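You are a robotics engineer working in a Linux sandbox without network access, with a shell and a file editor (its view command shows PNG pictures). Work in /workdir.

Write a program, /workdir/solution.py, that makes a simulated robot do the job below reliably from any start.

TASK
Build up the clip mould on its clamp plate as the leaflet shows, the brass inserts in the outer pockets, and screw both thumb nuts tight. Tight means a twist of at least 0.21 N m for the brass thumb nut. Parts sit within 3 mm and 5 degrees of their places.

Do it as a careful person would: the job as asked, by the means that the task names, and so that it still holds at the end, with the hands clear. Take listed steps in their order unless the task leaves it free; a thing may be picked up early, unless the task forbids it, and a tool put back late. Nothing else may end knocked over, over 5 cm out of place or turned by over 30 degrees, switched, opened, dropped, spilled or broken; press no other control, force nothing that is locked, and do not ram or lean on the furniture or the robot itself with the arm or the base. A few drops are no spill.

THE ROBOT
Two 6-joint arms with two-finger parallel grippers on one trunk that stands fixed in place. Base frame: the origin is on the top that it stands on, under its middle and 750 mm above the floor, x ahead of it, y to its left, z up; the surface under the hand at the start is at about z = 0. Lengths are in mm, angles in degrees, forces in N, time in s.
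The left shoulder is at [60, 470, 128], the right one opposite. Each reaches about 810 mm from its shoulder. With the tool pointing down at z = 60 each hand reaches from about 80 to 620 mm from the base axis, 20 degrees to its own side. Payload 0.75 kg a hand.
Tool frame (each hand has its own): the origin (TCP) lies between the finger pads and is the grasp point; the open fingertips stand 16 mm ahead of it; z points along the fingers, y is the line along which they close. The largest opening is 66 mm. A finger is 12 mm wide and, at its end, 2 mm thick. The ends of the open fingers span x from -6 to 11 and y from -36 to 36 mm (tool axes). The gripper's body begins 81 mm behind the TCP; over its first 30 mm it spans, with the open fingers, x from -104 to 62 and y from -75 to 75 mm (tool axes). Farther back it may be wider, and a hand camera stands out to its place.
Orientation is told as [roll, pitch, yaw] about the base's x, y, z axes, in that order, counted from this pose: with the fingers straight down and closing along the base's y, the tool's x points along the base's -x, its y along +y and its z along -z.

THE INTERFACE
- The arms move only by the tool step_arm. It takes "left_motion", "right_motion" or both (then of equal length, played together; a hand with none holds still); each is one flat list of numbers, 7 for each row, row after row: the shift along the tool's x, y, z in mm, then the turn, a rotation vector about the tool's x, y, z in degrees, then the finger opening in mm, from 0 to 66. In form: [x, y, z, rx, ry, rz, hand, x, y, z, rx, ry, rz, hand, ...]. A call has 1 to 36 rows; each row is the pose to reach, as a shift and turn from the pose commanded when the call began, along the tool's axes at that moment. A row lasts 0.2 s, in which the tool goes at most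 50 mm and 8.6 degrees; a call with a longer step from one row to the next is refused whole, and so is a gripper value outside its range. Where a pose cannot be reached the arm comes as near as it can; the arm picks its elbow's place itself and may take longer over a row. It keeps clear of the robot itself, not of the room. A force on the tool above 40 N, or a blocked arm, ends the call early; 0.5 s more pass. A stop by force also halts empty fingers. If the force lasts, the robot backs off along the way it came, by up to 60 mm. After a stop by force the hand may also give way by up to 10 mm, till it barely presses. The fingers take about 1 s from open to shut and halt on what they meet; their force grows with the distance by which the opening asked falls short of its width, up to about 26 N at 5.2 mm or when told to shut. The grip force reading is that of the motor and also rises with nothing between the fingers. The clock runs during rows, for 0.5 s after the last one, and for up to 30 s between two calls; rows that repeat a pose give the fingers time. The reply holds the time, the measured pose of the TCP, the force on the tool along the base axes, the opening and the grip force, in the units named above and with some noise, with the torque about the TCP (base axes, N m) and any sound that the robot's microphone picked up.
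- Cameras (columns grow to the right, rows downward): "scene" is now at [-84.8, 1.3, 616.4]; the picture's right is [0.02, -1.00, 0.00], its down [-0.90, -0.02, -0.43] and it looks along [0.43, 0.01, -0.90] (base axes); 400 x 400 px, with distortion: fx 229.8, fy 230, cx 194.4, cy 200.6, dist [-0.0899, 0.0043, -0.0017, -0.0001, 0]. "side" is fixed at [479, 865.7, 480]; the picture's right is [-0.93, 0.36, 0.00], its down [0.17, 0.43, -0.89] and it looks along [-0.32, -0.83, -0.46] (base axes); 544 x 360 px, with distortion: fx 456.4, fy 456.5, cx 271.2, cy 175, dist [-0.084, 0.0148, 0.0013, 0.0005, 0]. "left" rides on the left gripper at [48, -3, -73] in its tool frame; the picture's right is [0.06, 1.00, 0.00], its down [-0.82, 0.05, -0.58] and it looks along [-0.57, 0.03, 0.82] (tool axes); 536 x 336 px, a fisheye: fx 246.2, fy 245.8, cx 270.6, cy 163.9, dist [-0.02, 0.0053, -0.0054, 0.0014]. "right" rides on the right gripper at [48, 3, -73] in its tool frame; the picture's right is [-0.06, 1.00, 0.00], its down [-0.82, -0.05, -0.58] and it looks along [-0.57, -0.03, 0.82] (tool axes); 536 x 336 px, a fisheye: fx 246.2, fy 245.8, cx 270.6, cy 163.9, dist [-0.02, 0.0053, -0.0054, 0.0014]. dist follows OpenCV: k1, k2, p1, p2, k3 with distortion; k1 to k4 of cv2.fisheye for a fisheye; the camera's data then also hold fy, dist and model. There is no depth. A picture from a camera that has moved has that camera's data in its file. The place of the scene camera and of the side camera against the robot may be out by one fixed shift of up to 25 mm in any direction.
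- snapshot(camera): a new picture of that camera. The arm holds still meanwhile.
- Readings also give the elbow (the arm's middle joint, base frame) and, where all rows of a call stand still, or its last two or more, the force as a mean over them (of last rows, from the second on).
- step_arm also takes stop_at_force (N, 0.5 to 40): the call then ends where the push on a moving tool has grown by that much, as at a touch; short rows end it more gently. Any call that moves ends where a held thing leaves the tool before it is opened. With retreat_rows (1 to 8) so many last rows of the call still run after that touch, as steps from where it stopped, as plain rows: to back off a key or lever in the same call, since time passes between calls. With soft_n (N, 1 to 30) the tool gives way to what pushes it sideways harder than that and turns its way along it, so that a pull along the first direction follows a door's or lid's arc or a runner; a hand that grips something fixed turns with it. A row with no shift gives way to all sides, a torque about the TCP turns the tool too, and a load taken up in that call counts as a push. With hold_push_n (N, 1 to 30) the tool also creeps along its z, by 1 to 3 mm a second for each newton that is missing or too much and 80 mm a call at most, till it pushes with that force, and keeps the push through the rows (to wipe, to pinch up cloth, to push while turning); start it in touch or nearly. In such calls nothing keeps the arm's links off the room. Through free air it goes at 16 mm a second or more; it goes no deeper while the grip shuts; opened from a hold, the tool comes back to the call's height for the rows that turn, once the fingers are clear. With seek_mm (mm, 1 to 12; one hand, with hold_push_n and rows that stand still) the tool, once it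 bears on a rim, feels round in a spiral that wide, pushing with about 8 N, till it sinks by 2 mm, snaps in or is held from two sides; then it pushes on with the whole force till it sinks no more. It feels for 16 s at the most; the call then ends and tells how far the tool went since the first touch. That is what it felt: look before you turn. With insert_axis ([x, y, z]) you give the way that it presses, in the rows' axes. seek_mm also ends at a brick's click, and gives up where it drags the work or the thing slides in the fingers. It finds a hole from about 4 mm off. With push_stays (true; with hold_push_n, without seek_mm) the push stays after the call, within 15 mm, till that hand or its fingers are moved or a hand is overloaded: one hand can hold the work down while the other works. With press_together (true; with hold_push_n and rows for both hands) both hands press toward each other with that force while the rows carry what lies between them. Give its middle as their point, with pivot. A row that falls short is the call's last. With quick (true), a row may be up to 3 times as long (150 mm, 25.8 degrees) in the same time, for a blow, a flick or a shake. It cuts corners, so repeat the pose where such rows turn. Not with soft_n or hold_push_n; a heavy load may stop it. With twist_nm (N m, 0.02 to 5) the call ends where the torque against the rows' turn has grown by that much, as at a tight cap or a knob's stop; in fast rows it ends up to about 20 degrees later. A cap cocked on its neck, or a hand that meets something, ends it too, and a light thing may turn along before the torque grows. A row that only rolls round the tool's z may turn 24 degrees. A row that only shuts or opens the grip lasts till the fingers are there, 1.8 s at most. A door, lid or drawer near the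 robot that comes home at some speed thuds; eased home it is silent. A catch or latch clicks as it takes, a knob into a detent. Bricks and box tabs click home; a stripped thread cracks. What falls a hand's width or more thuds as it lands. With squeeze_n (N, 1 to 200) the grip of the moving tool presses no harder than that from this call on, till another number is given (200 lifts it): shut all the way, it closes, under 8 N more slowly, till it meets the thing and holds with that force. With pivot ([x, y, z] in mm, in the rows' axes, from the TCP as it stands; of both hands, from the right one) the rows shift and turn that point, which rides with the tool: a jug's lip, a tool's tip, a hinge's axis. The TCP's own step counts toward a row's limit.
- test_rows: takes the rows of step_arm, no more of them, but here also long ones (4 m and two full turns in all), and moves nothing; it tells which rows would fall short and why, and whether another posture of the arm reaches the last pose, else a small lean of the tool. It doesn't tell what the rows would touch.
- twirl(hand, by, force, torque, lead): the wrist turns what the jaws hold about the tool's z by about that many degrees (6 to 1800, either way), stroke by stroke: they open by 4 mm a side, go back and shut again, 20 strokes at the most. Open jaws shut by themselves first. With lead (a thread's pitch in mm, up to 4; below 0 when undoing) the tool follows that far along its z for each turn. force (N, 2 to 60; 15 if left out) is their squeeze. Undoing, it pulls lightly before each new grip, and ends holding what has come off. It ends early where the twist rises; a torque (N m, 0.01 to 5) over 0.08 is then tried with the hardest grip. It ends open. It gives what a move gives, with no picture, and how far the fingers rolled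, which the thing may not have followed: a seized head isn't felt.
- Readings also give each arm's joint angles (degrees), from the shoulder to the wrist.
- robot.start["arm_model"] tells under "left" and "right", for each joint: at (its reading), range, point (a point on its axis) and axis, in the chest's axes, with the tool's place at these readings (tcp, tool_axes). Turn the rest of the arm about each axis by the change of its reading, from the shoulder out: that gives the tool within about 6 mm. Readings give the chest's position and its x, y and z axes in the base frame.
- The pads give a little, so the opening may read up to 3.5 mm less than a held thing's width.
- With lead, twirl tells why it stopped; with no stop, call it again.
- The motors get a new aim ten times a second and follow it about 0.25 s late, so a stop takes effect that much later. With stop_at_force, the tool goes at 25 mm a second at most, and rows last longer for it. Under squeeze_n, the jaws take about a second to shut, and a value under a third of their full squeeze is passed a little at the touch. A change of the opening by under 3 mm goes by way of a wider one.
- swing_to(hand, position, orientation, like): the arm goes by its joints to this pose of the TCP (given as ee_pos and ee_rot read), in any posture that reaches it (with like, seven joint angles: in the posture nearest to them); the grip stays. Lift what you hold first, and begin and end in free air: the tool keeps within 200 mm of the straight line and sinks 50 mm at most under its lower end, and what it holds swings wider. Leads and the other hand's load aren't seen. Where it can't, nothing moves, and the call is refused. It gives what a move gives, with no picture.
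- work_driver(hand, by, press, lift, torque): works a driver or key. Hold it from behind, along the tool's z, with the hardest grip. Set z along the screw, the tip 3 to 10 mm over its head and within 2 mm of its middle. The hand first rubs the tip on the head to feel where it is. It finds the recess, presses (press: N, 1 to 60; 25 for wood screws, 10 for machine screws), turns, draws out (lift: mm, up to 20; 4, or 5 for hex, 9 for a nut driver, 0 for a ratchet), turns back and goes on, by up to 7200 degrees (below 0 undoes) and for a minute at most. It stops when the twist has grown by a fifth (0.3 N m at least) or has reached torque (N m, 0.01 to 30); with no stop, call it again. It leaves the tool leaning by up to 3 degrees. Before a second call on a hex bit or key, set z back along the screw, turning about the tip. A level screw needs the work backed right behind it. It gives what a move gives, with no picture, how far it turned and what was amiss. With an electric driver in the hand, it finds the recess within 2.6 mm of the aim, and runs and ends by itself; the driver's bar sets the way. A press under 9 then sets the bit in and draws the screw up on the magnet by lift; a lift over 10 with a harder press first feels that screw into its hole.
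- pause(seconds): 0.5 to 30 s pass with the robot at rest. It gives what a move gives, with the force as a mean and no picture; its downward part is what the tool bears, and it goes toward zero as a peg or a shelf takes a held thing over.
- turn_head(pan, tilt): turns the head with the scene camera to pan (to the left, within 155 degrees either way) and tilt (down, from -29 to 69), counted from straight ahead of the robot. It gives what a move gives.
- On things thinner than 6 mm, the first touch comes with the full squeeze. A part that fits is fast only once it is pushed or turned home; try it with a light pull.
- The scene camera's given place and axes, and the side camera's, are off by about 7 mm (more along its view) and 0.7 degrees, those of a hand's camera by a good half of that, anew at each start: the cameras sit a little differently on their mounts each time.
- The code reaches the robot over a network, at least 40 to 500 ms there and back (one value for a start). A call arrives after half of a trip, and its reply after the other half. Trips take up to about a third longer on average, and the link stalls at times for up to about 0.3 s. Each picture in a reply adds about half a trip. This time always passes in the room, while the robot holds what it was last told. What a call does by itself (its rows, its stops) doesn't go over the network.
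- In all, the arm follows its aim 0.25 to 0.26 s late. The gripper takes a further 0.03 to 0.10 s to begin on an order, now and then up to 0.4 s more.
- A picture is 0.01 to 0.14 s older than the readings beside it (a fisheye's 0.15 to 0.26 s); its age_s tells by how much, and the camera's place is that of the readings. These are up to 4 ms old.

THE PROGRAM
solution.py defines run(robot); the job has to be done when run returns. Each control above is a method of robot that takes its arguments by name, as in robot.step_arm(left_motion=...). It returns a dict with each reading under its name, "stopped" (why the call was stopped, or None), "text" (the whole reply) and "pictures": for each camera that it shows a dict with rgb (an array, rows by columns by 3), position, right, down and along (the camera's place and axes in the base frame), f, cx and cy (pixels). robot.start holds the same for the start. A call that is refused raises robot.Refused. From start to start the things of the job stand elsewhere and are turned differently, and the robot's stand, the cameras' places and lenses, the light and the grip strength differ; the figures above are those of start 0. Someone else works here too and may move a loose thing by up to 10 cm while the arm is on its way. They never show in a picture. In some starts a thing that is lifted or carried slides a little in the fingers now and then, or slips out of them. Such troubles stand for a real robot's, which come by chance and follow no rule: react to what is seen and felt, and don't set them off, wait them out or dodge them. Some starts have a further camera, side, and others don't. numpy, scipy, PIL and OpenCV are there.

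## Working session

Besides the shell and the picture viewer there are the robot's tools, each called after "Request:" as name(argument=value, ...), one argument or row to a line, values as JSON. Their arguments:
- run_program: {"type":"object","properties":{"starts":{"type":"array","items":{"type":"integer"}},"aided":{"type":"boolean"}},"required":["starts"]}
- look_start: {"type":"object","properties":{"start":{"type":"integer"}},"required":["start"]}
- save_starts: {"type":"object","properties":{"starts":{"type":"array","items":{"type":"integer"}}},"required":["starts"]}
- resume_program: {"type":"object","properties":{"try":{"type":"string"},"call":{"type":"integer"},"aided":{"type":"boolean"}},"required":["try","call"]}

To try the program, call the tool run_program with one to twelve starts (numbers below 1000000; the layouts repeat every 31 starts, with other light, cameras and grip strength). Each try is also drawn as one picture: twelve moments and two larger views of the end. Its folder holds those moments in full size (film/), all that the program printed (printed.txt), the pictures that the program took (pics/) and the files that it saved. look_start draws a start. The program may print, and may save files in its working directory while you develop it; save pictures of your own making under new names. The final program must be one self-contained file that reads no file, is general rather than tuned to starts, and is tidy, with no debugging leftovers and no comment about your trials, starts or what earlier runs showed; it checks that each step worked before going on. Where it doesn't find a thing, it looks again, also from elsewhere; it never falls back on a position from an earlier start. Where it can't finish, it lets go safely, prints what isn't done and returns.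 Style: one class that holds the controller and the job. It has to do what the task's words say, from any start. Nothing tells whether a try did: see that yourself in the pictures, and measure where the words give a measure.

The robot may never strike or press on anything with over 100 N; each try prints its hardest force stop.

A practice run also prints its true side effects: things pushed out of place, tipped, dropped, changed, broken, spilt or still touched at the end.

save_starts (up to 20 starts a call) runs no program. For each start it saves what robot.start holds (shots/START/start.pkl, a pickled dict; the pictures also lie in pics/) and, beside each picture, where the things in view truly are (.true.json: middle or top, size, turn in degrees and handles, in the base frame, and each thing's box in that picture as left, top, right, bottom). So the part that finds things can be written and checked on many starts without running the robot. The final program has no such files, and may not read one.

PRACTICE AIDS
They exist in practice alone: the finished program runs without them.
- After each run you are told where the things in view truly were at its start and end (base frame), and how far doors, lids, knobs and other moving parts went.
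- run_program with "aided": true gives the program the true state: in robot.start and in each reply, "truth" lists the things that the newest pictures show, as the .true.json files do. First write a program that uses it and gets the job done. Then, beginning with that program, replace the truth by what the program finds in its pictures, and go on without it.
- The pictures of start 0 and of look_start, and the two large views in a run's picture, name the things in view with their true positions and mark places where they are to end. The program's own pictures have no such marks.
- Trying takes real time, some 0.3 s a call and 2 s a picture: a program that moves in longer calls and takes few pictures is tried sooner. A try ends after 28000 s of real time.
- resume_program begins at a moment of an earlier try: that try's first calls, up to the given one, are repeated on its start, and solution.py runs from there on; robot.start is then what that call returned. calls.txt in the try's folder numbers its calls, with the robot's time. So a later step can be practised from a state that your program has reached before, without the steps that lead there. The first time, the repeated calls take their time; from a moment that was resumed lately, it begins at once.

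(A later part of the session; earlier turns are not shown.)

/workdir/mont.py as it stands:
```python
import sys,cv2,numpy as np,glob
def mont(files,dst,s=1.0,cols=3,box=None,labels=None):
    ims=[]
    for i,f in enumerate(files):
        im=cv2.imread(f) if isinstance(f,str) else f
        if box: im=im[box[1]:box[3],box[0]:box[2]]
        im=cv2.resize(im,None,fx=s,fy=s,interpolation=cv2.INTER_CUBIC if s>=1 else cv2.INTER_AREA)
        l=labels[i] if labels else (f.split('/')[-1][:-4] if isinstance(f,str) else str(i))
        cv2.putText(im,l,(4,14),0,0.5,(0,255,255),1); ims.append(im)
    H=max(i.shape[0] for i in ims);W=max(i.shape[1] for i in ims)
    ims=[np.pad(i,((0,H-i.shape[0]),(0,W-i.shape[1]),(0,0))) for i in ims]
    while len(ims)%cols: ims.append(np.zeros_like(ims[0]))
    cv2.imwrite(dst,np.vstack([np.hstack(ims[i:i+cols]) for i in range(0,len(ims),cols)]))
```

```bash
cd /workdir && cat src/a_head.py src/b_cam.py src/c_fit.py src/d_hand.py src/e_kin.py
```

```text
"""Builds up the clip mould on its clamp plate and tightens both thumb nuts.

Lengths are in mm, angles in degrees unless a name says otherwise; poses are 4 x 4 matrices.
The arms are soft and their readings only roughly true, so every grasp and every fit is
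steered by the hand cameras: wire models of the parts are fitted to the edges in the pictures.
"""
from functools import lru_cache
from types import SimpleNamespace as Record

import cv2
import numpy as np


# ---------------------------------------------------------------- poses

def pose(position=(0, 0, 0), turn=(0, 0, 0)):
    """Pose from a position and a rotation vector."""
    T = np.eye(4)
    T[:3, :3] = cv2.Rodrigues(np.radians(np.asarray(turn, float)))[0]
    T[:3, 3] = position
    return T


def upright(x, y, z=0.0, yaw=0.0):
    return pose((x, y, z), (0, 0, yaw))


def from_axes(position, axes):
    """Pose from a position and three axes that are only roughly square to each other."""
    T = pose(position)
    u, _, vt = np.linalg.svd(np.array(axes, float).T)
    T[:3, :3] = u @ vt
    return T


def inverse(T):
    out = np.eye(4)
    out[:3, :3] = T[:3, :3].T
    out[:3, 3] = -T[:3, :3].T @ T[:3, 3]
    return out


def twist(T):
    """Position and rotation vector of a pose, as six numbers."""
    R = T[:3, :3]
    axis = np.array([R[2, 1] - R[1, 2], R[0, 2] - R[2, 0], R[1, 0] - R[0, 1]]) / 2
    angle = np.degrees(np.arctan2(np.linalg.norm(axis), (np.trace(R) - 1) / 2))
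    return np.concatenate([T[:3, 3], unit(axis) * angle])


def lifted(T, by):
    return pose((0, 0, by)) @ T


def moved(T, points):
    return np.asarray(points, float) @ T[:3, :3].T + T[:3, 3]


def apart(A, B):
    """The level distance between two poses."""
    return np.linalg.norm(A[:2, 3] - B[:2, 3])


def yaw_of(T):
    return np.degrees(np.arctan2(T[1, 0], T[0, 0]))


def tilt_of(T):
    return np.degrees(np.arccos(np.clip(abs(T[2, 2]), 0, 1)))


def wrap(angle, period=360.0):
    return (angle + period / 2) % period - period / 2


def unit(v):
    return v / (np.linalg.norm(v, axis=-1, keepdims=True) + 1e-12)


DOWN = pose(turn=(0, 180, 0))


# ---------------------------------------------------------------- cameras

def make_view(picture):
    """A picture with its lens, its reported pose and its colour channels."""
    T = from_axes(picture["position"], [picture["right"], picture["down"], picture["along"]])
    rgb = np.asarray(picture["rgb"], np.float32)
    view = Record(T=T, rgb=rgb, f=np.array([picture["f"], picture.get("fy", picture["f"])], float),
                  c=np.array([picture["cx"], picture["cy"]], float),
                  k=np.r_[np.asarray(picture.get("dist", []), float), np.zeros(5)],
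                  fisheye=picture.get("model") == "fisheye", clear=np.ones(rgb.shape[:2], np.uint8))
    if view.fisheye:
        rows, cols = np.indices(rgb.shape[:2])
        view.clear[np.hypot(cols - view.c[0], rows - view.c[1]) > 0.475 * rgb.shape[1]] = 0
    balance(view)
    return view


def balance(view, where=None):
    """Sets the channels (light, red-green, yellow-blue) so that the mat is a neutral 100."""
    pixels = view.rgb[(view.clear if where is None else where) > 0][::7]
    light = pixels.mean(1)
    grey = pixels[(np.ptp(pixels, axis=1) < 0.3 * light) & (light > 55) & (light < 200)]
    mat = np.median(grey if len(grey) > 100 else pixels, axis=0)
    r, g, b = cv2.split(view.rgb * (100 / np.maximum(mat, 20)).astype(np.float32))
    view.chan = cv2.merge([(r + g + b) / 3, r - g, (r + g) / 2 - b])


def project(view, points):
    """Pixels of points that are given in the camera's frame."""
    x, y, z = points[..., 0], points[..., 1], points[..., 2]
    k = view.k
    if view.fisheye:
        r = np.hypot(x, y) + 1e-9
        t = np.arctan2(r, z)
        s = np.minimum(t * t, 2.0)
        g = t * (1 + s * (k[0] + s * (k[1] + s * (k[2] + s * k[3])))) / r
        return np.stack([x * g, y * g], -1) * view.f + view.c
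    z = np.maximum(z, 1e-3)
    x, y = x / z, y / z
    s = np.minimum(x * x + y * y, 3.0)
    g = 1 + s * (k[0] + s * (k[1] + s * k[4]))
    return np.stack([x * g + 2 * k[2] * x * y + k[3] * (s + 2 * x * x),
                     y * g + k[2] * (s + 2 * y * y) + 2 * k[3] * x * y], -1) * view.f + view.c


def rays(view, pixels):
    """Unit directions, in the camera's frame, of pixels."""
    pixels = np.asarray(pixels, float)
    ideal = (pixels - view.c) / view.f
    for _ in range(12):
        if view.fisheye:
            t = np.linalg.norm(ideal, axis=-1, keepdims=True) + 1e-9
            ray = np.concatenate([ideal / t * np.sin(t), np.cos(t)], -1)
        else:
            ray = np.concatenate([ideal, np.ones_like(ideal[..., :1])], -1)
        ideal = ideal + (pixels - project(view, ray)) / view.f
    return unit(ray)


def on_level(view, camera, pixels, z):
    """Where the rays through pixels meet the level z."""
    ray = rays(view, pixels) @ camera[:3, :3].T
    return camera[:3, 3] + ray * ((z - camera[2, 3]) / np.minimum(ray[..., 2], -1e-3))[..., None]


def lookup(image, pixels):
    return cv2.remap(image, pixels[..., 0].astype(np.float32), pixels[..., 1].astype(np.float32),
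                     cv2.INTER_LINEAR, borderMode=cv2.BORDER_REPLICATE)


def in_sight(view, pixels, margin=3):
    rows, cols = view.clear.shape
    u, v = pixels[..., 0], pixels[..., 1]
    inside = (u > margin) & (u < cols - 1 - margin) & (v > margin) & (v < rows - 1 - margin)
    return inside & (view.clear[np.clip(v + 0.5, 0, rows - 1).astype(int),
                                np.clip(u + 0.5, 0, cols - 1).astype(int)] > 0)


# ---------------------------------------------------------------- wire models
# A model is a list of items. An edge point is a row of: place (3), direction along the edge (3),
# direction across it to the side that is expected darker (3), whether that is known, and weight.

def line(a, b, dark=None, weight=1.0, step=2.5):
    a, b = np.asarray(a, float), np.asarray(b, float)
    length = np.linalg.norm(b - a)
    count = max(2, int(length / step))
    rows = np.zeros((count, 11))
    rows[:, :3] = a + (b - a) * np.linspace(1.2 / length, 1 - 1.2 / length, count)[:, None]
    rows[:, 3:6] = (b - a) / length
    rows[:, 6:10] = 0 if dark is None else (*dark, 1)
    rows[:, 10] = weight
    return [Record(edge=rows)]


def circle(x, y, z, radius, dark=0, weight=1.0):
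    """dark: +1 where the outside is darker, -1 where the inside is, 0 where unknown."""
    a = np.linspace(0, 2 * np.pi, int(np.clip(radius * 4, 12, 56)), endpoint=False)
    out = np.c_[np.cos(a), np.sin(a), 0 * a]
    return [Record(edge=np.c_[out * radius + (x, y, z), -out[:, 1], out[:, 0], 0 * a, out * dark,
                              np.full_like(a, abs(dark)), np.full_like(a, weight)])]


def frame(x, y, z, length, width, dark=0, weight=1.0, step=2.5):
    corners = np.array([(1, 1), (-1, 1), (-1, -1), (1, -1), (1, 1)]) * (length / 2, width / 2) + (x, y)
    outs = [(0, 1, 0), (-1, 0, 0), (0, -1, 0), (1, 0, 0)]
    return [item for a, b, out in zip(corners, corners[1:], outs)
            for item in line((*a, z), (*b, z), np.multiply(out, dark) if dark else None, weight, step)]


def block(length, width, low, high, dark=0, foot=0.5, step=2.5):
    """A box on the z axis; foot weighs its lower edges against those of its top."""
    items = solid((-length / 2, -width / 2, low), (length / 2, width / 2, high))
    items += frame(0, 0, high, length, width, dark, 1.0, step)
    if foot:
        items += frame(0, 0, low, length, width, 0, foot, step)
        for x in (-length / 2, length / 2):
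            for y in (-width / 2, width / 2):
                items += line((x, y, low), (x, y, high), None, foot, step)
    return items


def solid(low, high):
    """A box whose edges are not looked for."""
    return [Record(box=np.array([low, high], float))]


def post(x, y, radius, low, high, dark=0, top=1.0, side=0.5, foot=0.0):
    """An upright cylinder, with the weights of its top rim, its flanks and its lower rim."""
    items = [Record(post=(x, y, radius, low, high), weight=side)]
    if top:
        items += circle(x, y, high, radius, dark, top)
    if foot:
        items += circle(x, y, low, radius, 0, foot)
    return items


def model(items, rest=pose()):
    """Packs items for fitting; rest is their pose in the model's frame."""
    edges = [item.edge for item in items if hasattr(item, "edge")]
    posts = [(*item.post, item.weight) for item in items if hasattr(item, "post")]
    boxes = [item.box for item in items if hasattr(item, "box")]
    corners = np.vstack(boxes + [[(x - r, y - r, low), (x + r, y + r, high)] for x, y, r, low, high, _ in posts]
                        or edges)[:, :3]
    return Record(edges=np.vstack(edges), group=np.repeat(np.arange(len(edges)), [len(e) for e in edges]),
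                  boxes=boxes, posts=posts, low=corners.min(0), high=corners.max(0), rest=rest)


def gap(shape, T, points, enough=30.0):
    """How far the nearest of some points is from a shape at T; below zero inside it."""
    points = moved(inverse(T @ shape.rest), points)
    points = points[((points > shape.low - enough) & (points < shape.high + enough)).all(1)]
    if not len(points):
        return enough
    outside = [np.maximum(low - points, points - high) for low, high in shape.boxes]
    outside += [np.c_[np.hypot(*(points[:, :2] - (x, y)).T) - r, np.maximum(low - points[:, 2], points[:, 2] - high)]
                for x, y, r, low, high, _ in shape.posts]
    return min(enough, *((np.linalg.norm(np.maximum(d, 0), axis=1) + np.minimum(d.max(1), 0)).min() for d in outside))


def hidden(shape, points, eye, grow=-0.2):
    """Which points (in the shape's frame) the shape hides from the eye."""
    ray = eye - points
    ray[np.abs(ray) < 1e-9] = 1e-9
    out = np.zeros(len(points), bool)
    for low, high in shape.boxes:
        a, b = (low - grow - points) / ray, (high + grow - points) / ray
        out |= np.maximum(np.minimum(a, b).max(1), 0) < np.minimum(np.maximum(a, b).min(1), 1)
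    square = (ray[:, :2] ** 2).sum(1)
    for x, y, radius, low, high, _ in shape.posts:
        off = points[:, :2] - (x, y)
        mid = -(off * ray[:, :2]).sum(1) / square
        half = np.sqrt(np.maximum(mid ** 2 - ((off ** 2).sum(1) - (radius + grow) ** 2) / square, 0))
        a, b = (low - grow - points[:, 2]) / ray[:, 2], (high + grow - points[:, 2]) / ray[:, 2]
        out |= (np.maximum(np.maximum(mid - half, np.minimum(a, b)), 0)
                < np.minimum(np.minimum(mid + half, np.maximum(a, b)), 1))
    return out


def behind(shape, T, point, eye, grow=2.0):
    """Whether a shape at T covers a point as seen from the eye."""
    back = inverse(T @ shape.rest)
    return hidden(shape, moved(back, [point]), moved(back, eye), grow)[0]


def outline(view, shape, T, others=()):
    """The edge points of a shape at T (camera frame) that can be seen; others are (shape, pose) in the way."""
    T = T @ shape.rest
    eye = inverse(T)[:3, 3]
    rows, groups = [shape.edges], [shape.group]
    for x, y, radius, low, high, weight in shape.posts:
        off = eye[:2] - (x, y)
        if weight and np.hypot(*off) > 1.5 * radius and high - low > 3:
            for side in (-1, 1):
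                a = np.arctan2(off[1], off[0]) + side * np.arccos(radius / np.hypot(*off))
                foot = (x + radius * np.cos(a), y + radius * np.sin(a))
                rows.append(line((*foot, low), (*foot, high), None, weight)[0].edge)
                groups.append(np.full(len(rows[-1]), 1000 + len(rows)))
    rows, groups = np.vstack(rows), np.concatenate(groups)
    points = moved(T, rows[:, :3])
    pixels = project(view, points)
    keep = in_sight(view, pixels) & (points[:, 2] > 5)
    keep[keep] = ~hidden(shape, rows[keep, :3], eye)
    for other, place in others:
        back = inverse(place @ other.rest)
        keep[keep] = ~hidden(other, moved(back, points[keep]), back[:3, 3], 1.0)
    rows, groups, points, pixels = rows[keep], groups[keep], points[keep], pixels[keep]
    along = project(view, points + 0.1 * rows[:, 3:6] @ T[:3, :3].T) - pixels
    size = np.linalg.norm(along, axis=1) * 10 * np.linalg.norm(points, axis=1) / view.f[0]
    along = unit(along)
    normal = np.c_[-along[:, 1], along[:, 0]]
    across = project(view, points + 0.1 * rows[:, 6:9] @ T[:3, :3].T) - pixels
    normal[(across * normal).sum(1) < 0] *= -1
    weight = rows[:, 10] * np.clip(size * 1.5, 0, 1)
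    if 0 < len(rows) < 1500:
        near = [np.abs(way @ pixels.T - (way * pixels).sum(1, keepdims=True)) < limit for way, limit in ((normal, 2.2), (along, 3))]
        crowded = near[0] & near[1] & (groups[:, None] != groups[None]) & (rows[:, 10][None] >= rows[:, 10][:, None])
        weight[crowded.any(1)] *= 0.3
    return Record(points=moved(shape.rest, rows[:, :3]), pixels=pixels, normal=normal, signed=rows[:, 9] > 0, weight=weight)


def edge_strength(view, seen, offsets):
    """How much of a fitting edge lies at each offset along the normal of each edge point."""
    along = np.c_[-seen.normal[:, 1], seen.normal[:, 0]]
    pad = np.r_[offsets[0] + np.arange(-4, 0) / 2, offsets, offsets[-1] + np.arange(1, 5) / 2]
    grid = seen.pixels[:, None] + pad[None, :, None] * seen.normal[:, None]
    profile = sum(lookup(view.chan, grid + s * along[:, None]) for s in (-1, 0, 1)) / 3
    taps = np.arange(-4, 5) / 2
    taps = taps * np.exp(-taps ** 2 / 1.1)
    taps /= (taps * np.arange(-4, 5) / 2).sum()
    slope = sum(t * profile[:, i:i + len(offsets)] for i, t in enumerate(taps))
    light = np.where(seen.signed[:, None], np.minimum(slope[..., 0], 0), slope[..., 0])
    strength = np.sqrt(light ** 2 + 0.6 * (slope[..., 1:] ** 2).sum(2))
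    return strength * in_sight(view, grid[:, 4:-4], 1)


def edge_candidates(view, seen, reach):
    """Offsets and merits of the four best edges near each edge point."""
    offsets = np.arange(-reach, reach + 0.1, 0.5)
    s = edge_strength(view, seen, offsets)
    left, mid, right = s[:, :-2], s[:, 1:-1], s[:, 2:]
    peak = (mid > left) & (mid >= right) & (mid > 2.5) & (left > 0) & (right > 0)
    where = offsets[1:-1] + 0.25 * (left - right) / np.minimum(left - 2 * mid + right, -1e-6)
    merit = peak * np.minimum(mid / 8, 1) * (mid / (s.max(1, keepdims=True) + 1e-6)) ** 0.5
    best = np.argsort(-merit, axis=1)[:, :4]
    return np.take_along_axis(where, best, 1), np.take_along_axis(merit, best, 1)


def pixel_jacobian(view, seen, T):
    """How each edge point moves along its normal with the six numbers of a small move of the shape."""
    base = project(view, moved(T, seen.points))
    columns = []
    for step in np.eye(6) * 0.01:
        shifted = project(view, moved(T @ pose(step[:3], step[3:]), seen.points))
        columns.append(((shifted - base) * seen.normal).sum(1) / 0.01)
    return np.array(columns).T


def fit(view, shape, start, prior, doubt, others=(), reaches=(5, 3, 2)):
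    """Fits a shape's pose in the camera's frame to the edges in a view.

    doubt is the covariance of the prior pose. The result has the pose, its covariance, the share
    of the visible outline that was found, and how far it strays from the prior.
    """
    stiffness = np.linalg.inv(doubt)
    T, result = start, Record(T=prior, cov=doubt, share=0.0, count=0.0, rms=1.0, stray=0.0)
    for reach in reaches:
        seen = outline(view, shape, T, others)
        if len(seen.points) < 8:
            return result
        where, merit = edge_candidates(view, seen, reach)
        J, off, step = pixel_jacobian(view, seen, T), twist(inverse(prior) @ T), np.zeros(6)
        for scale in np.geomspace(max(0.6 * reach, 1.0), max(0.2 * reach, 0.7), 6):
            miss = where - (J @ step)[:, None]
            vote = merit / (1 + (miss / scale) ** 2) ** 2
            pick = vote.argmax(1)[:, None]
            miss, vote = np.take_along_axis(miss, pick, 1)[:, 0], np.take_along_axis(vote, pick, 1)[:, 0]
            w = 0.5 * vote * seen.weight / scale ** 2
            H = J.T @ (J * w[:, None]) + stiffness
            step = step + np.linalg.solve(H, J.T @ (w * miss) - stiffness @ (off + step))
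        T = T @ pose(step[:3], step[3:])
        good = seen.weight * (np.abs(miss) < 1.0) * (vote > 0.08)
        result = Record(T=T, cov=np.linalg.inv(H), share=good.sum() / seen.weight.sum(), count=good.sum(),
                        rms=np.sqrt((good * miss ** 2).sum() / max(good.sum(), 1e-6)),
                        stray=np.sqrt((off + step) @ stiffness @ (off + step)))
    return result


def search(view, shape, start, span, turns, others=(), keep=3):
    """The poses near start, within span (x, y, z of the shape) and at these turns, that suit the edges best."""
    if not hasattr(view, "slopes"):
        smooth = cv2.GaussianBlur(view.chan, (0, 0), 1.3) * np.float32([1, 0.8, 0.8])
        view.slopes = [cv2.Sobel(smooth, cv2.CV_32F, *d, scale=1 / 8) for d in ((1, 0), (0, 1))]
    found = []
    for turn in turns:
        T = start @ pose(turn=turn)
        seen = outline(view, shape, T, others)
        if len(seen.points) < 8:
            continue
        some = slice(None, None, 1 + len(seen.points) // 160)
        points, pixels = moved(T, seen.points[some]), seen.pixels[some]
        normal, weight = seen.normal[some].astype(np.float32), seen.weight[some]
        shift = np.array([project(view, points + axis) - pixels for axis in start[:3, :3].T])
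        pace = 1.7 / np.maximum(np.sqrt((shift ** 2).sum(2).mean(1)), 0.05)
        pace *= max(np.prod(2 * span / pace + 2) / 9000, 1) ** 0.5
        axes = [np.linspace(-s, s, 2 * int(s / p + 0.5) + 1) if s > p / 2 else [0.0] for s, p in zip(span, pace)]
        grid = np.stack(np.meshgrid(*axes), -1).reshape(-1, 3)
        score = np.zeros(len(grid))
        for first in range(0, len(grid), 1000):
            at = pixels + np.tensordot(grid[first:first + 1000], shift, 1)
            slope = sum(lookup(s, at) * normal[:, i, None] for i, s in enumerate(view.slopes))
            light = np.where(seen.signed[some], np.minimum(slope[..., 0], 0), slope[..., 0])
            strength = np.sqrt(light ** 2 + slope[..., 1] ** 2 + slope[..., 2] ** 2)
            merit = np.where(in_sight(view, at, 1), strength / (strength + 4), 0.25)
            score[first:first + 1000] = merit @ weight / weight.sum()
        for _ in range(keep):
            best = score.argmax()
            if score[best] > 0:
                found.append((score[best], start @ pose(grid[best], turn)))
            score[np.abs((grid - grid[best]) / pace).max(1) < 2.5] = 0
    return [T for _, T in sorted(found, key=lambda item: -item[0])[:keep]]


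def locate(view, shape, prior, doubt, others=()):
    """Searches as far about the prior pose as its covariance asks for, and gives the best fit."""
    doubt = np.diag(np.square(doubt)) if np.ndim(doubt) == 1 else doubt
    spread = np.sqrt(np.diag(doubt))
    tips = [(-1.2 * s, 0, 1.2 * s) if s > 1.8 else (0,) for s in spread[3:5]]
    yaws = np.arange(-int(spread[5] / 2), int(spread[5] / 2) + 1) * 4.0
    turns = [(a, b, yaw) for a in tips[0] for b in tips[1] for yaw in yaws]
    starts = search(view, shape, prior, 2.5 * spread[:3] + 1, turns, others, 2 + len(turns) // 5)
    fits = [fit(view, shape, T, prior, doubt, others) for T in [prior] + starts]
    return max(fits, key=lambda result: result.share - 0.2 * result.rms - 0.003 * result.stray ** 2)

# ---------------------------------------------------------------- the gripper, in the tool's frame

PAD_X, TIP_Z = 3.6, 15.5     # middle of a finger tip, and how far it stands ahead of the TCP
FINGER_HULLS = (
    [(9, -0.3, 15.5), (-1.5, -0.3, 15.5), (10.5, 2, 12.5), (19, 22, -32), (21, 5, -44), (-27, 6.5, -53), (-27, 24, -53)],
    [(28.5, 5, -47), (28.5, 25, -47), (24, 25, -38), (24, 5, -38), (22, 32, -75), (22, 4, -75), (-27, 6.5, -53),
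     (-27, 7, -70)])
HAND_BOXES = (((-35, -75, -111), (35, 75, -81)), ((35, -15, -95), (62, 15, -65)),
              ((-104, -25, -150), (-50, 25, -100)), ((-40, -40, -220), (40, 40, -111)))


def finger_model(opening):
    items = []
    for side in (-1, 1):
        def point(x, y, z):
            return x, side * (y + opening / 2), z
        items += line(point(8.2, 0, 15.05), point(-1.1, -0.06, 14.95), (0, side, -1), step=1.2)
        items += line(point(-1.42, 0.09, 12.3), point(-23.53, 6.34, -45.85), (-1, side, 0))
        items += line(point(10.02, 1.14, 12.35), point(15.41, 13.91, -15.6), (-1, -side, 0), step=1.5)
    return model(items)


def finger_points(opening, count):
    """Points all over each convex piece of the fingers."""
    share = np.linspace(0, 1, count)[:, None, None]
    for side in (-1, 1):
        for hull in FINGER_HULLS:
            corners = (np.array(hull) + (0, opening / 2, 0)) * (1, side, 1)
            a, b = np.triu_indices(len(corners), 1)
            yield (corners[a] * share + corners[b] * (1 - share)).reshape(-1, 3)


@lru_cache(maxsize=None)
def hand_points(opening):
    points = list(finger_points(opening, 9))
    for low, high in HAND_BOXES:
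        axes = [np.linspace(a, b, int((b - a) / 12) + 2) for a, b in zip(low, high)]
        grid = np.stack(np.meshgrid(*axes), -1).reshape(-1, 3)
        points.append(grid[((grid == low) | (grid == high)).any(1)])
    return np.vstack(points)


def mask_fingers(view, mount, opening):
    """Takes the fingers out of a view; mount is the camera's pose in the tool's frame."""
    cover = np.zeros_like(view.clear)
    for points in finger_points(opening, 5):
        pixels = project(view, moved(inverse(mount), points))
        cv2.fillConvexPoly(cover, cv2.convexHull(np.round(pixels).astype(np.int32)), 1)
    view.clear[cv2.dilate(cover, np.ones((3, 3), np.uint8)) > 0] = 0
    balance(view)

# ---------------------------------------------------------------- arm kinematics

JOINTS = [0, 1, 3, 4, 5, 6]
SHORTEST_REACH, EASY_REACH, LONGEST_REACH = 172.0, 588.0, 596.0        # from shoulder to wrist


def arm_chain(description, chest):
    home = from_axes(np.add(description["tcp"], chest), description["tool_axes"])
    pick = {key: np.array(description[key], float)[JOINTS] for key in ("at", "range", "point", "axis")}
    return Record(at=pick["at"], limits=pick["range"], points=pick["point"] + chest, axes=unit(pick["axis"]), home=home)


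def forward(chain, q):
    """The tool's pose at joint angles q, and how it moves (base axes, mm and degrees) per degree of each."""
    T, axes, points = np.eye(4), [], []
    for point, axis, angle in zip(chain.points, chain.axes, q - chain.at):
        axes.append(T[:3, :3] @ axis)
        points.append(moved(T, point))
        turn = pose(turn=axis * angle)
        turn[:3, 3] = point - turn[:3, :3] @ point
        T = T @ turn
    T = T @ chain.home
    return T, np.c_[np.radians(np.cross(axes, T[:3, 3] - np.array(points))), axes].T


def solve(kinematics, goal, q):
    """Joint angles near q that put the tool at goal, and how far they fall short."""
    q, scale = np.array(q, float), np.array([1, 1, 1, 4, 4, 4])
    for _ in range(40):
        T, J = kinematics(q)
        miss = np.r_[goal[:3, 3] - T[:3, 3], twist(goal @ inverse(T))[3:]] * scale
        if np.abs(miss).max() < 0.005:
            break
        J = J * scale[:, None]
        step = np.linalg.solve(J.T @ J + 0.01 * np.eye(6), J.T @ miss)
        q += step * min(1, 20 / np.abs(step).max())
    return q, np.linalg.norm(miss)


def reach_of(chain, T):
    return np.linalg.norm(moved(T @ inverse(chain.home), chain.points[4]) - chain.points[1])


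def leaned(chain, T, reach=EASY_REACH):
    """The tool's pose T, leaned outward about the finger tips as far as it takes to bring the wrist within reach."""
    tips = moved(T, (0, 0, TIP_Z))
    axis = unit(np.cross(tips - chain.points[1], (0, 0, 1)))
    for _ in range(8):
        beyond = reach_of(chain, T) - reach
        if beyond < 0.2:
            break
        T = pose(tips, axis * min(beyond / 3.5, 8)) @ pose(-tips) @ T
    return T


# What is unknown about an arm, with its spread: the joints' zeros, their sag, the arm's foot, the
# camera's mount, and a rest that changes from place to place.
ZEROS, SAG, FOOT, MOUNT, REST = slice(0, 6), slice(6, 9), slice(9, 15), slice(15, 21), slice(21, 27)
ARM_SPREAD = np.array([2, 1, 1, 2.5, 2.5, 2.5] + [0.6, 0.6, 0.6] + [1, 1, 1.5, 0.2, 0.2, 0.01]
                      + [0.6, 0.6, 0.8, 0.3, 0.3, 0.3] + [0.6, 0.6, 0.8, 0.2, 0.2, 0.15])
MOULD, PART = slice(54, 57), slice(57, 60)       # x, y and yaw of the mould and of the part that is looked at


def true_tool(chain, errors, q):
    """Like forward, for an arm with these errors."""
    lean, stretch = np.sin(np.radians([q[1], q[1] + q[2]])) - (0.4, 0.9)
    a, b, c = errors[SAG]
    T, J = forward(chain, q + errors[ZEROS] + (0, a * lean + b * stretch, c * stretch, 0, 0, 0))
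    foot = pose(chain.points[0])
    T = foot @ pose(*errors[FOOT].reshape(2, 3)) @ inverse(foot) @ T
    return pose(T[:3, 3]) @ pose(*errors[REST].reshape(2, 3)) @ pose(-T[:3, 3]) @ T, J
```

View /workdir/v/a.png

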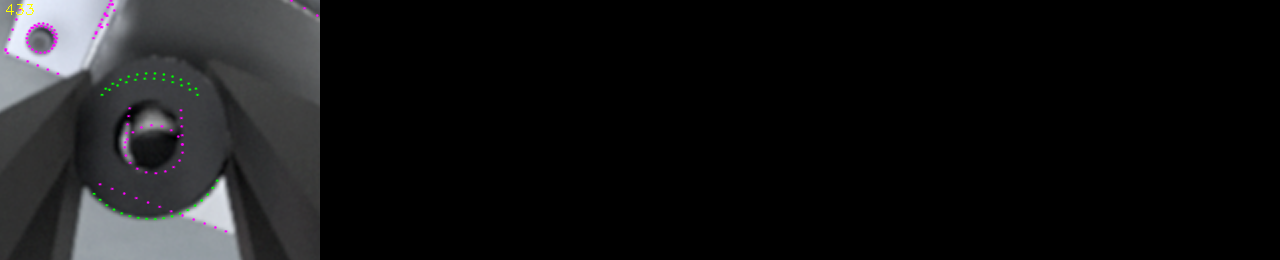

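```bash
cd /workdir && cat seg.sh sm.sh && ./seg.sh 023_start3 405 445 1 | cut -c1-200 | head -70
```

```text
#!/bin/sh
# seg.sh RUN from to : dbg lines by call number, without fit lines unless $4
awk -v a=$2 -v b=$3 -v f=${4:-0} '{n=substr($1,2)+0} /^\[/ && n>=a && n<=b && (f || $4!="fit") && $4!="CHECKPOINT" {$2="";$3="";print}' runs/$1/dbg.txt | sed 's/\[ */[/g;s/  */ /g' | cut -c1-170
#!/bin/sh
# summary of runs NNN
for d in runs/$1_*; do echo "== $d $(tail -1 $d/dbg.txt | cut -d']' -f1)] $(cat $d/printed.txt | tail -2 | cut -c1-200)"; grep -E "MISHAP|END|NOTE|stirred 3.5|^    at" $d/dbg.txt | cut -c1-${2:-170} | head -${3:-14}; done
[405 fit 3750 moved [0.2 0.3 0.5 -0. 0. 0. ] share 0.86 n 257 rms 0.36 stray 0.9
[405 inspect washer 0.86 42 [-0.06 0.65 -0.53 -0.28 -0.6 0. ]
[405 ===== washer
[405 plan washer right [444. -282.] cost 2.2 w 26.0 lean 0 turn 0 (66.0, 0, 90) q 0 0
[407 fit 125 moved [-0.1 -1.2 -0.5 0. 0. -0. ] share 0.99 n 72 rms 0.27 stray 0.6
[407 plan washer right [444. -283.] cost 2.2 w 26.0 lean 0 turn 0 (66.0, 0, 90) q 0 0
[409 fit 125 moved [0.3 0.1 0.1 -0. -0. -0. ] share 0.85 n 68 rms 0.34 stray 0.5
[410 gripping at [-0.13 -0.08 0.98 0.08 -0.08 0.02]
[411 opening 24.9 26.0
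[413 in hand [0.4 -0.1 0.1 0. -0.2 -0. ] 0.80 0.43 n 51 2
[413 held [3.57 -0.23 15.61 -0.1 0.35 -0.06] seating 10.3 turn 120 best 6.8 left
[416 in hand [-0.6 -0.1 0.6 -0. 0.2 -0. ] 0.55 0.29 n 36 15
[416 fit 3875 moved [-0.2 -0.7 -0. -0.1 0. 0. ] share 0.72 n 281 rms 0.46 stray 0.7
[416 seen 0.7153313080038249 [0.86 -1.25 36.56 -0.01 0.18 0.07]
[418 in hand [-0.2 -0. 0.2 0. 0.1 -0. ] 0.62 0.29 n 40 15
[418 fit 3875 moved [-0.2 0. -0. 0. 0.1 0. ] share 0.75 n 294 rms 0.45 stray 0.6
[418 seen 0.7544084703899883 [0.47 0.18 28.01 0.01 0.2 -0.09]
[418 settled [0.47 0.18 28.01 0.01 0.2 -0.09]
[419 at 22.299999999999997 [-0.47 -0.21 20.82 -0.09 0.33 -0.11]
[420 stirred 1.5 [-1.23 -0.56 19.86 -0.01 0.39 -0.03]
[421 down [-2.4 -1. 5.04 -0.62 1.21 0.09]
[422 in hand [-8.7 -0.3 -6.4 0.1 0.3 -0. ] 0.46 0.12 n 22 15
[422 fit 3875 moved [-0. -0.2 0. 0.1 0. 0. ] share 0.69 n 268 rms 0.43 stray 0.7
[422 seen 0.6928568725858705 [-2.27 -1.06 5.03 -0.62 1.24 0.05]
[426 in hand [-4.3 0.5 0.1 0. 4.1 0. ] 0.37 0.29 n 21 15
[426 fit 3875 moved [0. -0. 0.1 -0. -0. -0. ] share 0.74 n 301 rms 0.46 stray 0.3
[426 seen 0.7350312829292732 [-0.2 0.33 39.71 -0.2 0.34 -0.12]
[428 in hand [-5.5 0.4 2.3 -0. 0.6 -0. ] 0.32 0.38 n 19 15
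[428 fit 3875 moved [-0. -0.1 -0. 0. 0.1 0. ] share 0.75 n 301 rms 0.44 stray 0.5
[428 seen 0.7488262954724066 [-0.9 -0.02 30.36 -0.16 0.25 -0.15]
[430 settled [-0.25 0.45 28.22 -0.03 0.07 0.11]
[431 at 22.299999999999997 [-0.86 -0.42 20.13 0.02 -0.03 0.14]
[432 down [-1.85 -1.25 3.4 -0.46 0.79 -0.07]
[433 in hand [-3.1 0.7 -1.2 0. 7.8 0. ] 0.38 0.44 n 10 15
[433 fit 3875 moved [-0.1 -0. -0. 0.1 0.2 0. ] share 0.65 n 259 rms 0.41 stray 0.8
[433 seen 0.6536554621167284 [-1.85 -1.23 3.5 -0.5 0.85 -0.09]
[437 fit 3875 moved [0.3 -0.3 0. -0.1 -0.1 0. ] share 0.76 n 312 rms 0.44 stray 0.8
[437 inspect washer 0.38 21 [-0.78 2.07 1.54 -0.61 -0.3 0. ]
[439 fit 3875 moved [-0.5 -0. -0.1 -0.1 0.1 0.1] share 0.70 n 141 rms 0.33 stray 0.9
[439 inspect washer 0.31 24 [-0.83 -1.01 21.49 0.22 -0.29 -0. ]
[441 fit 3875 moved [0.1 0.4 -0.1 0.1 -0. 0. ] share 0.71 n 421 rms 0.38 stray 0.7
[441 inspect washer 0.32 25 [0.55 0.29 22.29 -0.1 0.14 -0. ]
[441 ===== thumb nut
[441 plan thumb nut right [174. -299.] cost 0.0 w 30.0 lean 0 turn 60 (-66.0, 0, 104.5) q 0 0
[443 fit 172 moved [0.3 1. 0.5 0. -0. -0. ] share 0.95 n 73 rms 0.24 stray 0.5
[443 plan thumb nut right [174. -298.] cost 0.0 w 30.0 lean 0 turn 60 (-66.0, 0, 104.5) q 0 0
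[445 fit 172 moved [0. -0.2 0.4 0. 0. -0. ] share 0.93 n 77 rms 0.41 stray 0.6
```

```bash
cd /workdir && cat ov.py && python ov.py 023_start3 413,416,418,422,426,428 3 190,120,350,280 3
```

```text
# overlay fits: python ov.py RUN [from to] [scale]
import sys,pickle,glob,cv2,numpy as np
from mont import mont
run=sorted(glob.glob(f'/workdir/runs/{sys.argv[1]}*'))[0]
CALLS,FITS=pickle.load(open(run+'/log.pkl','rb'))
sel=[int(x) for x in sys.argv[2].split(',')] if len(sys.argv)>2 and sys.argv[2]!='all' else None
s=float(sys.argv[3]) if len(sys.argv)>3 else 1.5
box=[int(x) for x in sys.argv[4].split(',')] if len(sys.argv)>4 else (90,0,450,260)
cols=int(sys.argv[5]) if len(sys.argv)>5 else 3
fs={int(f.split('/')[-1].split('_')[0]):f for f in glob.glob(run+'/pics/*.png')}
snaps=[i+1 for i,c in enumerate(CALLS) if c[0]=='snapshot'];keys=sorted(k for k in fs if k>0)[-len(snaps):]
ims=[];lab=[]
for n,k in zip(snaps,keys):
    if sel and not (n in sel if len(sel)!=2 else sel[0]<=n<=sel[1]): continue
    im=cv2.imread(fs[k]);im=(255*(im/255.)**.8).astype(np.uint8);im=cv2.resize(im,None,fx=s,fy=s,interpolation=cv2.INTER_CUBIC)
    ff=[f for f in FITS if f[0]==n]
    if len(ff)>5: ff=[max(ff[:-1],key=lambda f:f[4]),ff[-1]]
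    for j,f in enumerate(ff if len(sys.argv)<7 else []):
        for p in f[1]: cv2.circle(im,tuple(int(round(x*16)) for x in (p+.5)*s-.5),10,[(0,255,0),(255,0,255),(255,255,0),(0,128,255)][j%4],-1,cv2.LINE_AA,4)
    ims.append(im[int(box[1]*s):int(box[3]*s),int(box[0]*s):int(box[2]*s)].copy());lab.append(str(n))
mont(ims,'/workdir/v/a.png',1,cols,labels=lab)
```

```bash
cd /workdir && for d in runs/023_*; do echo "== $d"; awk '/===== washer/{f=1} /===== thumb/{f=0} f && ($4=="at"||$4=="down"||$4=="stirred"||$4=="settled"||$4=="inspect")' $d/dbg.txt | sed 's/\[ */[/g;s/  */ /g;s/22.299999999999997//' | cut -d' ' -f1,4- | tr '\n' ';' | cut -c1-900; echo; done
```

```text
== runs/023_start0
[383 settled [-0.19 0.18 27.05 -0.11 0.08 0.14];[384 at  [0.76 -0.31 18.49 -0.14 0.01 0.01];[385 down [0.61 -0.72 -2. -0.12 0.02 -0.05];[390 inspect washer 0.90 45 [-0.86 -0.12 -0.66 -0.21 -0.62 0. ];[419 settled [-0.48 0.39 29.13 0.03 -0.05 -0.03];[420 at  [0.26 0.35 19.23 -0.1 -0.32 0.03];[421 down [0.27 0.57 -1.41 -0.02 -0.3 0.08];[426 inspect washer 0.75 37 [0.54 0.53 -0.56 -0.33 0.55 -0. ];

== runs/023_start10
[411 settled [-0.11 0.51 28.27 0.38 0.06 0.16];[412 at  [-0.3 -0.38 17.92 0.13 -0.01 0.12];[413 down [-0.61 -0.22 -0.84 -0.2 0.1 0.1 ];[418 inspect washer 0.98 51 [-0.08 -0.94 0.01 0.78 -0.04 -0. ];[446 settled [0.31 -0.41 27.75 0.11 -0.11 0.28];[447 at  [0.16 0.31 18.69 0.12 -0.13 0.37];[448 down [0.17 0.53 -1.35 0.12 -0.15 0.29];[453 inspect washer 0.82 40 [0.51 0.04 -0.81 -0.16 0.27 0. ];

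== runs/023_start11
[421 settled [-0.59 -0.13 26.99 0.02 0.21 0.18];[422 at  [-0.21 0.11 18.11 0.04 -0.06 0.18];[423 down [0.16 0.43 -1.28 0.08 -0.38 -0. ];[428 inspect washer 0.83 42 [0.47 0.87 -0.68 -0.19 0.57 -0. ];[460 settled [-0.38 -0.38 27.67 -0.27 -0.44 0.28];[461 at 22.30000000000001 [0.1 -0.32 18.99 -0.21 -0.11 0.14];[462 down [1.2 -0.45 -1.53 -0.11 -0.04 0.09];[467 inspect washer 0.94 49 [-0.76 -0.19 -0.33 -0.4 -0.1 0. ];

== runs/023_start12

== runs/023_start13
[400 settled [0.36 0.14 27.14 0.06 0.15 -0.08];[401 at 22.300000000000026 [0.82 0.51 18.67 -0.11 -0.11 -0.12];[402 down [0.96 0.23 -1.56 0.07 -0.14 -0.03];[407 inspect washer 0.94 46 [-0.03 0.64 -0.02 -0.35 -0.61 -0. ];[423 settled [-0.55 -0.17 27.34 -0.07 0.05 -0.01];[424 at  [-0.19 0.06 20.19 -0.22 0.32 0.03];[425 down [0.04 0.13 9.74 -0.91 1.1 -0.02];[432 settled [-0.26 -0.08 28.55 0. 0.21 -0.12];[433 at  [0.11 -0.25 19.92 -0.25 0.18 -0.12];[434 down [-0.05 -0.15 16.7 -1.42 1.37 -0.05];[461 settled [-0.45 -0.23 27.48 -0.01 0.21 0.07];[462 at 22.30000000000001 [0.21 -0.26 19.03 -0.15 -0.14 0.05];[463 down [0.86 -0.63 -0.97 -0.17 -0.1 -0.14];[468 inspect washer 0.92 45 [-0.14 0.42 -0.27 -0.37 0.11 -0. ];

== runs/023_start15
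[393 settled [0.21 0.17 27.32 -0.13 -0.21 0.14];[394 at  [0.16 0.01 19.15 -0.04 -0.18 0.17];[395 down [-0.03 -0.33 -1.39 -0.07 -0.03 -0.15];[400 inspect washer 0.92 47 [-0.7 0.23 -0.31 -0.26 -0.69 0. ];[415 settled [1.02 0.93 27.84 0.1 0.01 0.26];[416 at  [-0.05 0.4 17.39 -0.05 -0.06 0.28];[417 down [-0.13 0.08 0.91 0.11 -0.24 0.18];[422 inspect washer 0.86 43 [-0.43 0.48 -0.22 -0.59 -0.31 -0. ];

== runs/023_start2
[353 settled [-0.07 0.02 28.73 0.08 -0.2 0.01];[354 at  [0.65 -0.18 18.47 0.12 -0.11 0.05];[355 down [0.59 -0.19 -0.88 0.1 0.04 -0.07];[360 inspect washer 1.00 49 [0.16 0.01 -1.33 0.12 0.2 0. ];

== runs/023_start3
[398 settled [-0.29 -0.27 28.33 -0.07 0.1 0.21];[399 at  [0.51 -0.27 18.94 -0.08 0. 0.04];[400 down [0.85 0.42 -1.85 -0.14 -0.06 0.18];[405 inspect washer 0.86 42 [-0.06 0.65 -0.53 -0.28 -0.6 0. ];[418 settled [0.47 0.18 28.01 0.01 0.2 -0.09];[419 at  [-0.47 -0.21 20.82 -0.09 0.33 -0.11];[420 stirred 1.5 [-1.23 -0.56 19.86 -0.01 0.39 -0.03];[421 down [-2.4 -1. 5.04 -0.62 1.21 0.09];[430 settled [-0.25 0.45 28.22 -0.03 0.07 0.11];[431 at  [-0.86 -0.42 20.13 0.02 -0.03 0.14];[432 down [-1.85 -1.25 3.4 -0.46 0.79 -0.07];[437 inspect washer 0.38 21 [-0.78 2.07 1.54 -0.61 -0.3 0. ];[439 inspect washer 0.31 24 [-0.83 -1.01 21.49 0.22 -0.29 -0. ];[441 inspect washer 0.32 25 [0.55 0.29 22.29 -0.1 0.14 -0. ];

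== runs/023_start4
[405 settled [0.3 0.14 30.48 -0.34 0.19 0.03];[407 at  [0.68 0.44 18.77 -0.16 0.01 0.03];[408 down [0.54 0.31 0.57 -0.22 0.02 0.04];[413 inspect washer 0.90 43 [-0.12 -0.25 0.01 0.72 -0.1 0. ];[441 settled [0.44 -0.18 29.49 -0.09 -0.27 -0.2 ];[442 at  [0.45 -0.43 18.69 -0.14 -0. -0.18];[443 down [0.14 -0.49 -0.3 -0.02 -0.08 -0.11];[448 inspect washer 0.94 49 [-0.34 0.32 -0.89 0.07 -0.16 -0. ];

== runs/023_start5
[413 settled [-0.85 0.07 28.62 -0.04 0.17 -0.16];[414 at  [0.72 -0.51 18.95 -0.13 -0.2 -0.17];[415 down [0.62 -0.68 -0.76 -0.11 -0.32 -0.16];[420 inspect washer 0.82 41 [-0.8 0.07 -0.25 -0.31 -0.83 0. ];[434 settled [0.49 -0.4 29.02 -0.08 0.17 0.16];[435 at  [0.34 -0. 17.95 -0.02 0.11 0.13];[436 down [0.56 0.01 -0.08 -0.17 0.09 0.19];[441 inspect washer 0.90 45 [0.7 -0.99 -0.33 0.9 0.32 0. ];

== runs/023_start7

== runs/023_start9
[377 settled [0.2 -0.08 28.49 -0.08 -0.15 0.04];[378 at  [0.31 0.62 17.85 0.04 -0.2 0.05];[379 down [0.16 0.89 0.54 0.04 -0.17 0.2 ];[384 inspect washer 1.00 49 [0.13 0.14 -1.14 0.06 0.04 0. ];[402 settled [-0.36 0.15 28.97 -0.46 0.07 -0.14];[403 at  [-0.16 -0.12 20.87 -0.31 0.2 -0.02];[404 stirred 1.5 [-0.35 0.02 20.76 -0.19 0.06 0.06];[405 stirred 2.5 [0.83 0.67 14.72 0.27 -0.74 0.02];[406 down [0.58 -0.41 -0.88 -0.04 -0.11 0.13];[411 inspect washer 0.89 45 [0.91 -0.19 -0.31 0.45 0.45 0. ];
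```

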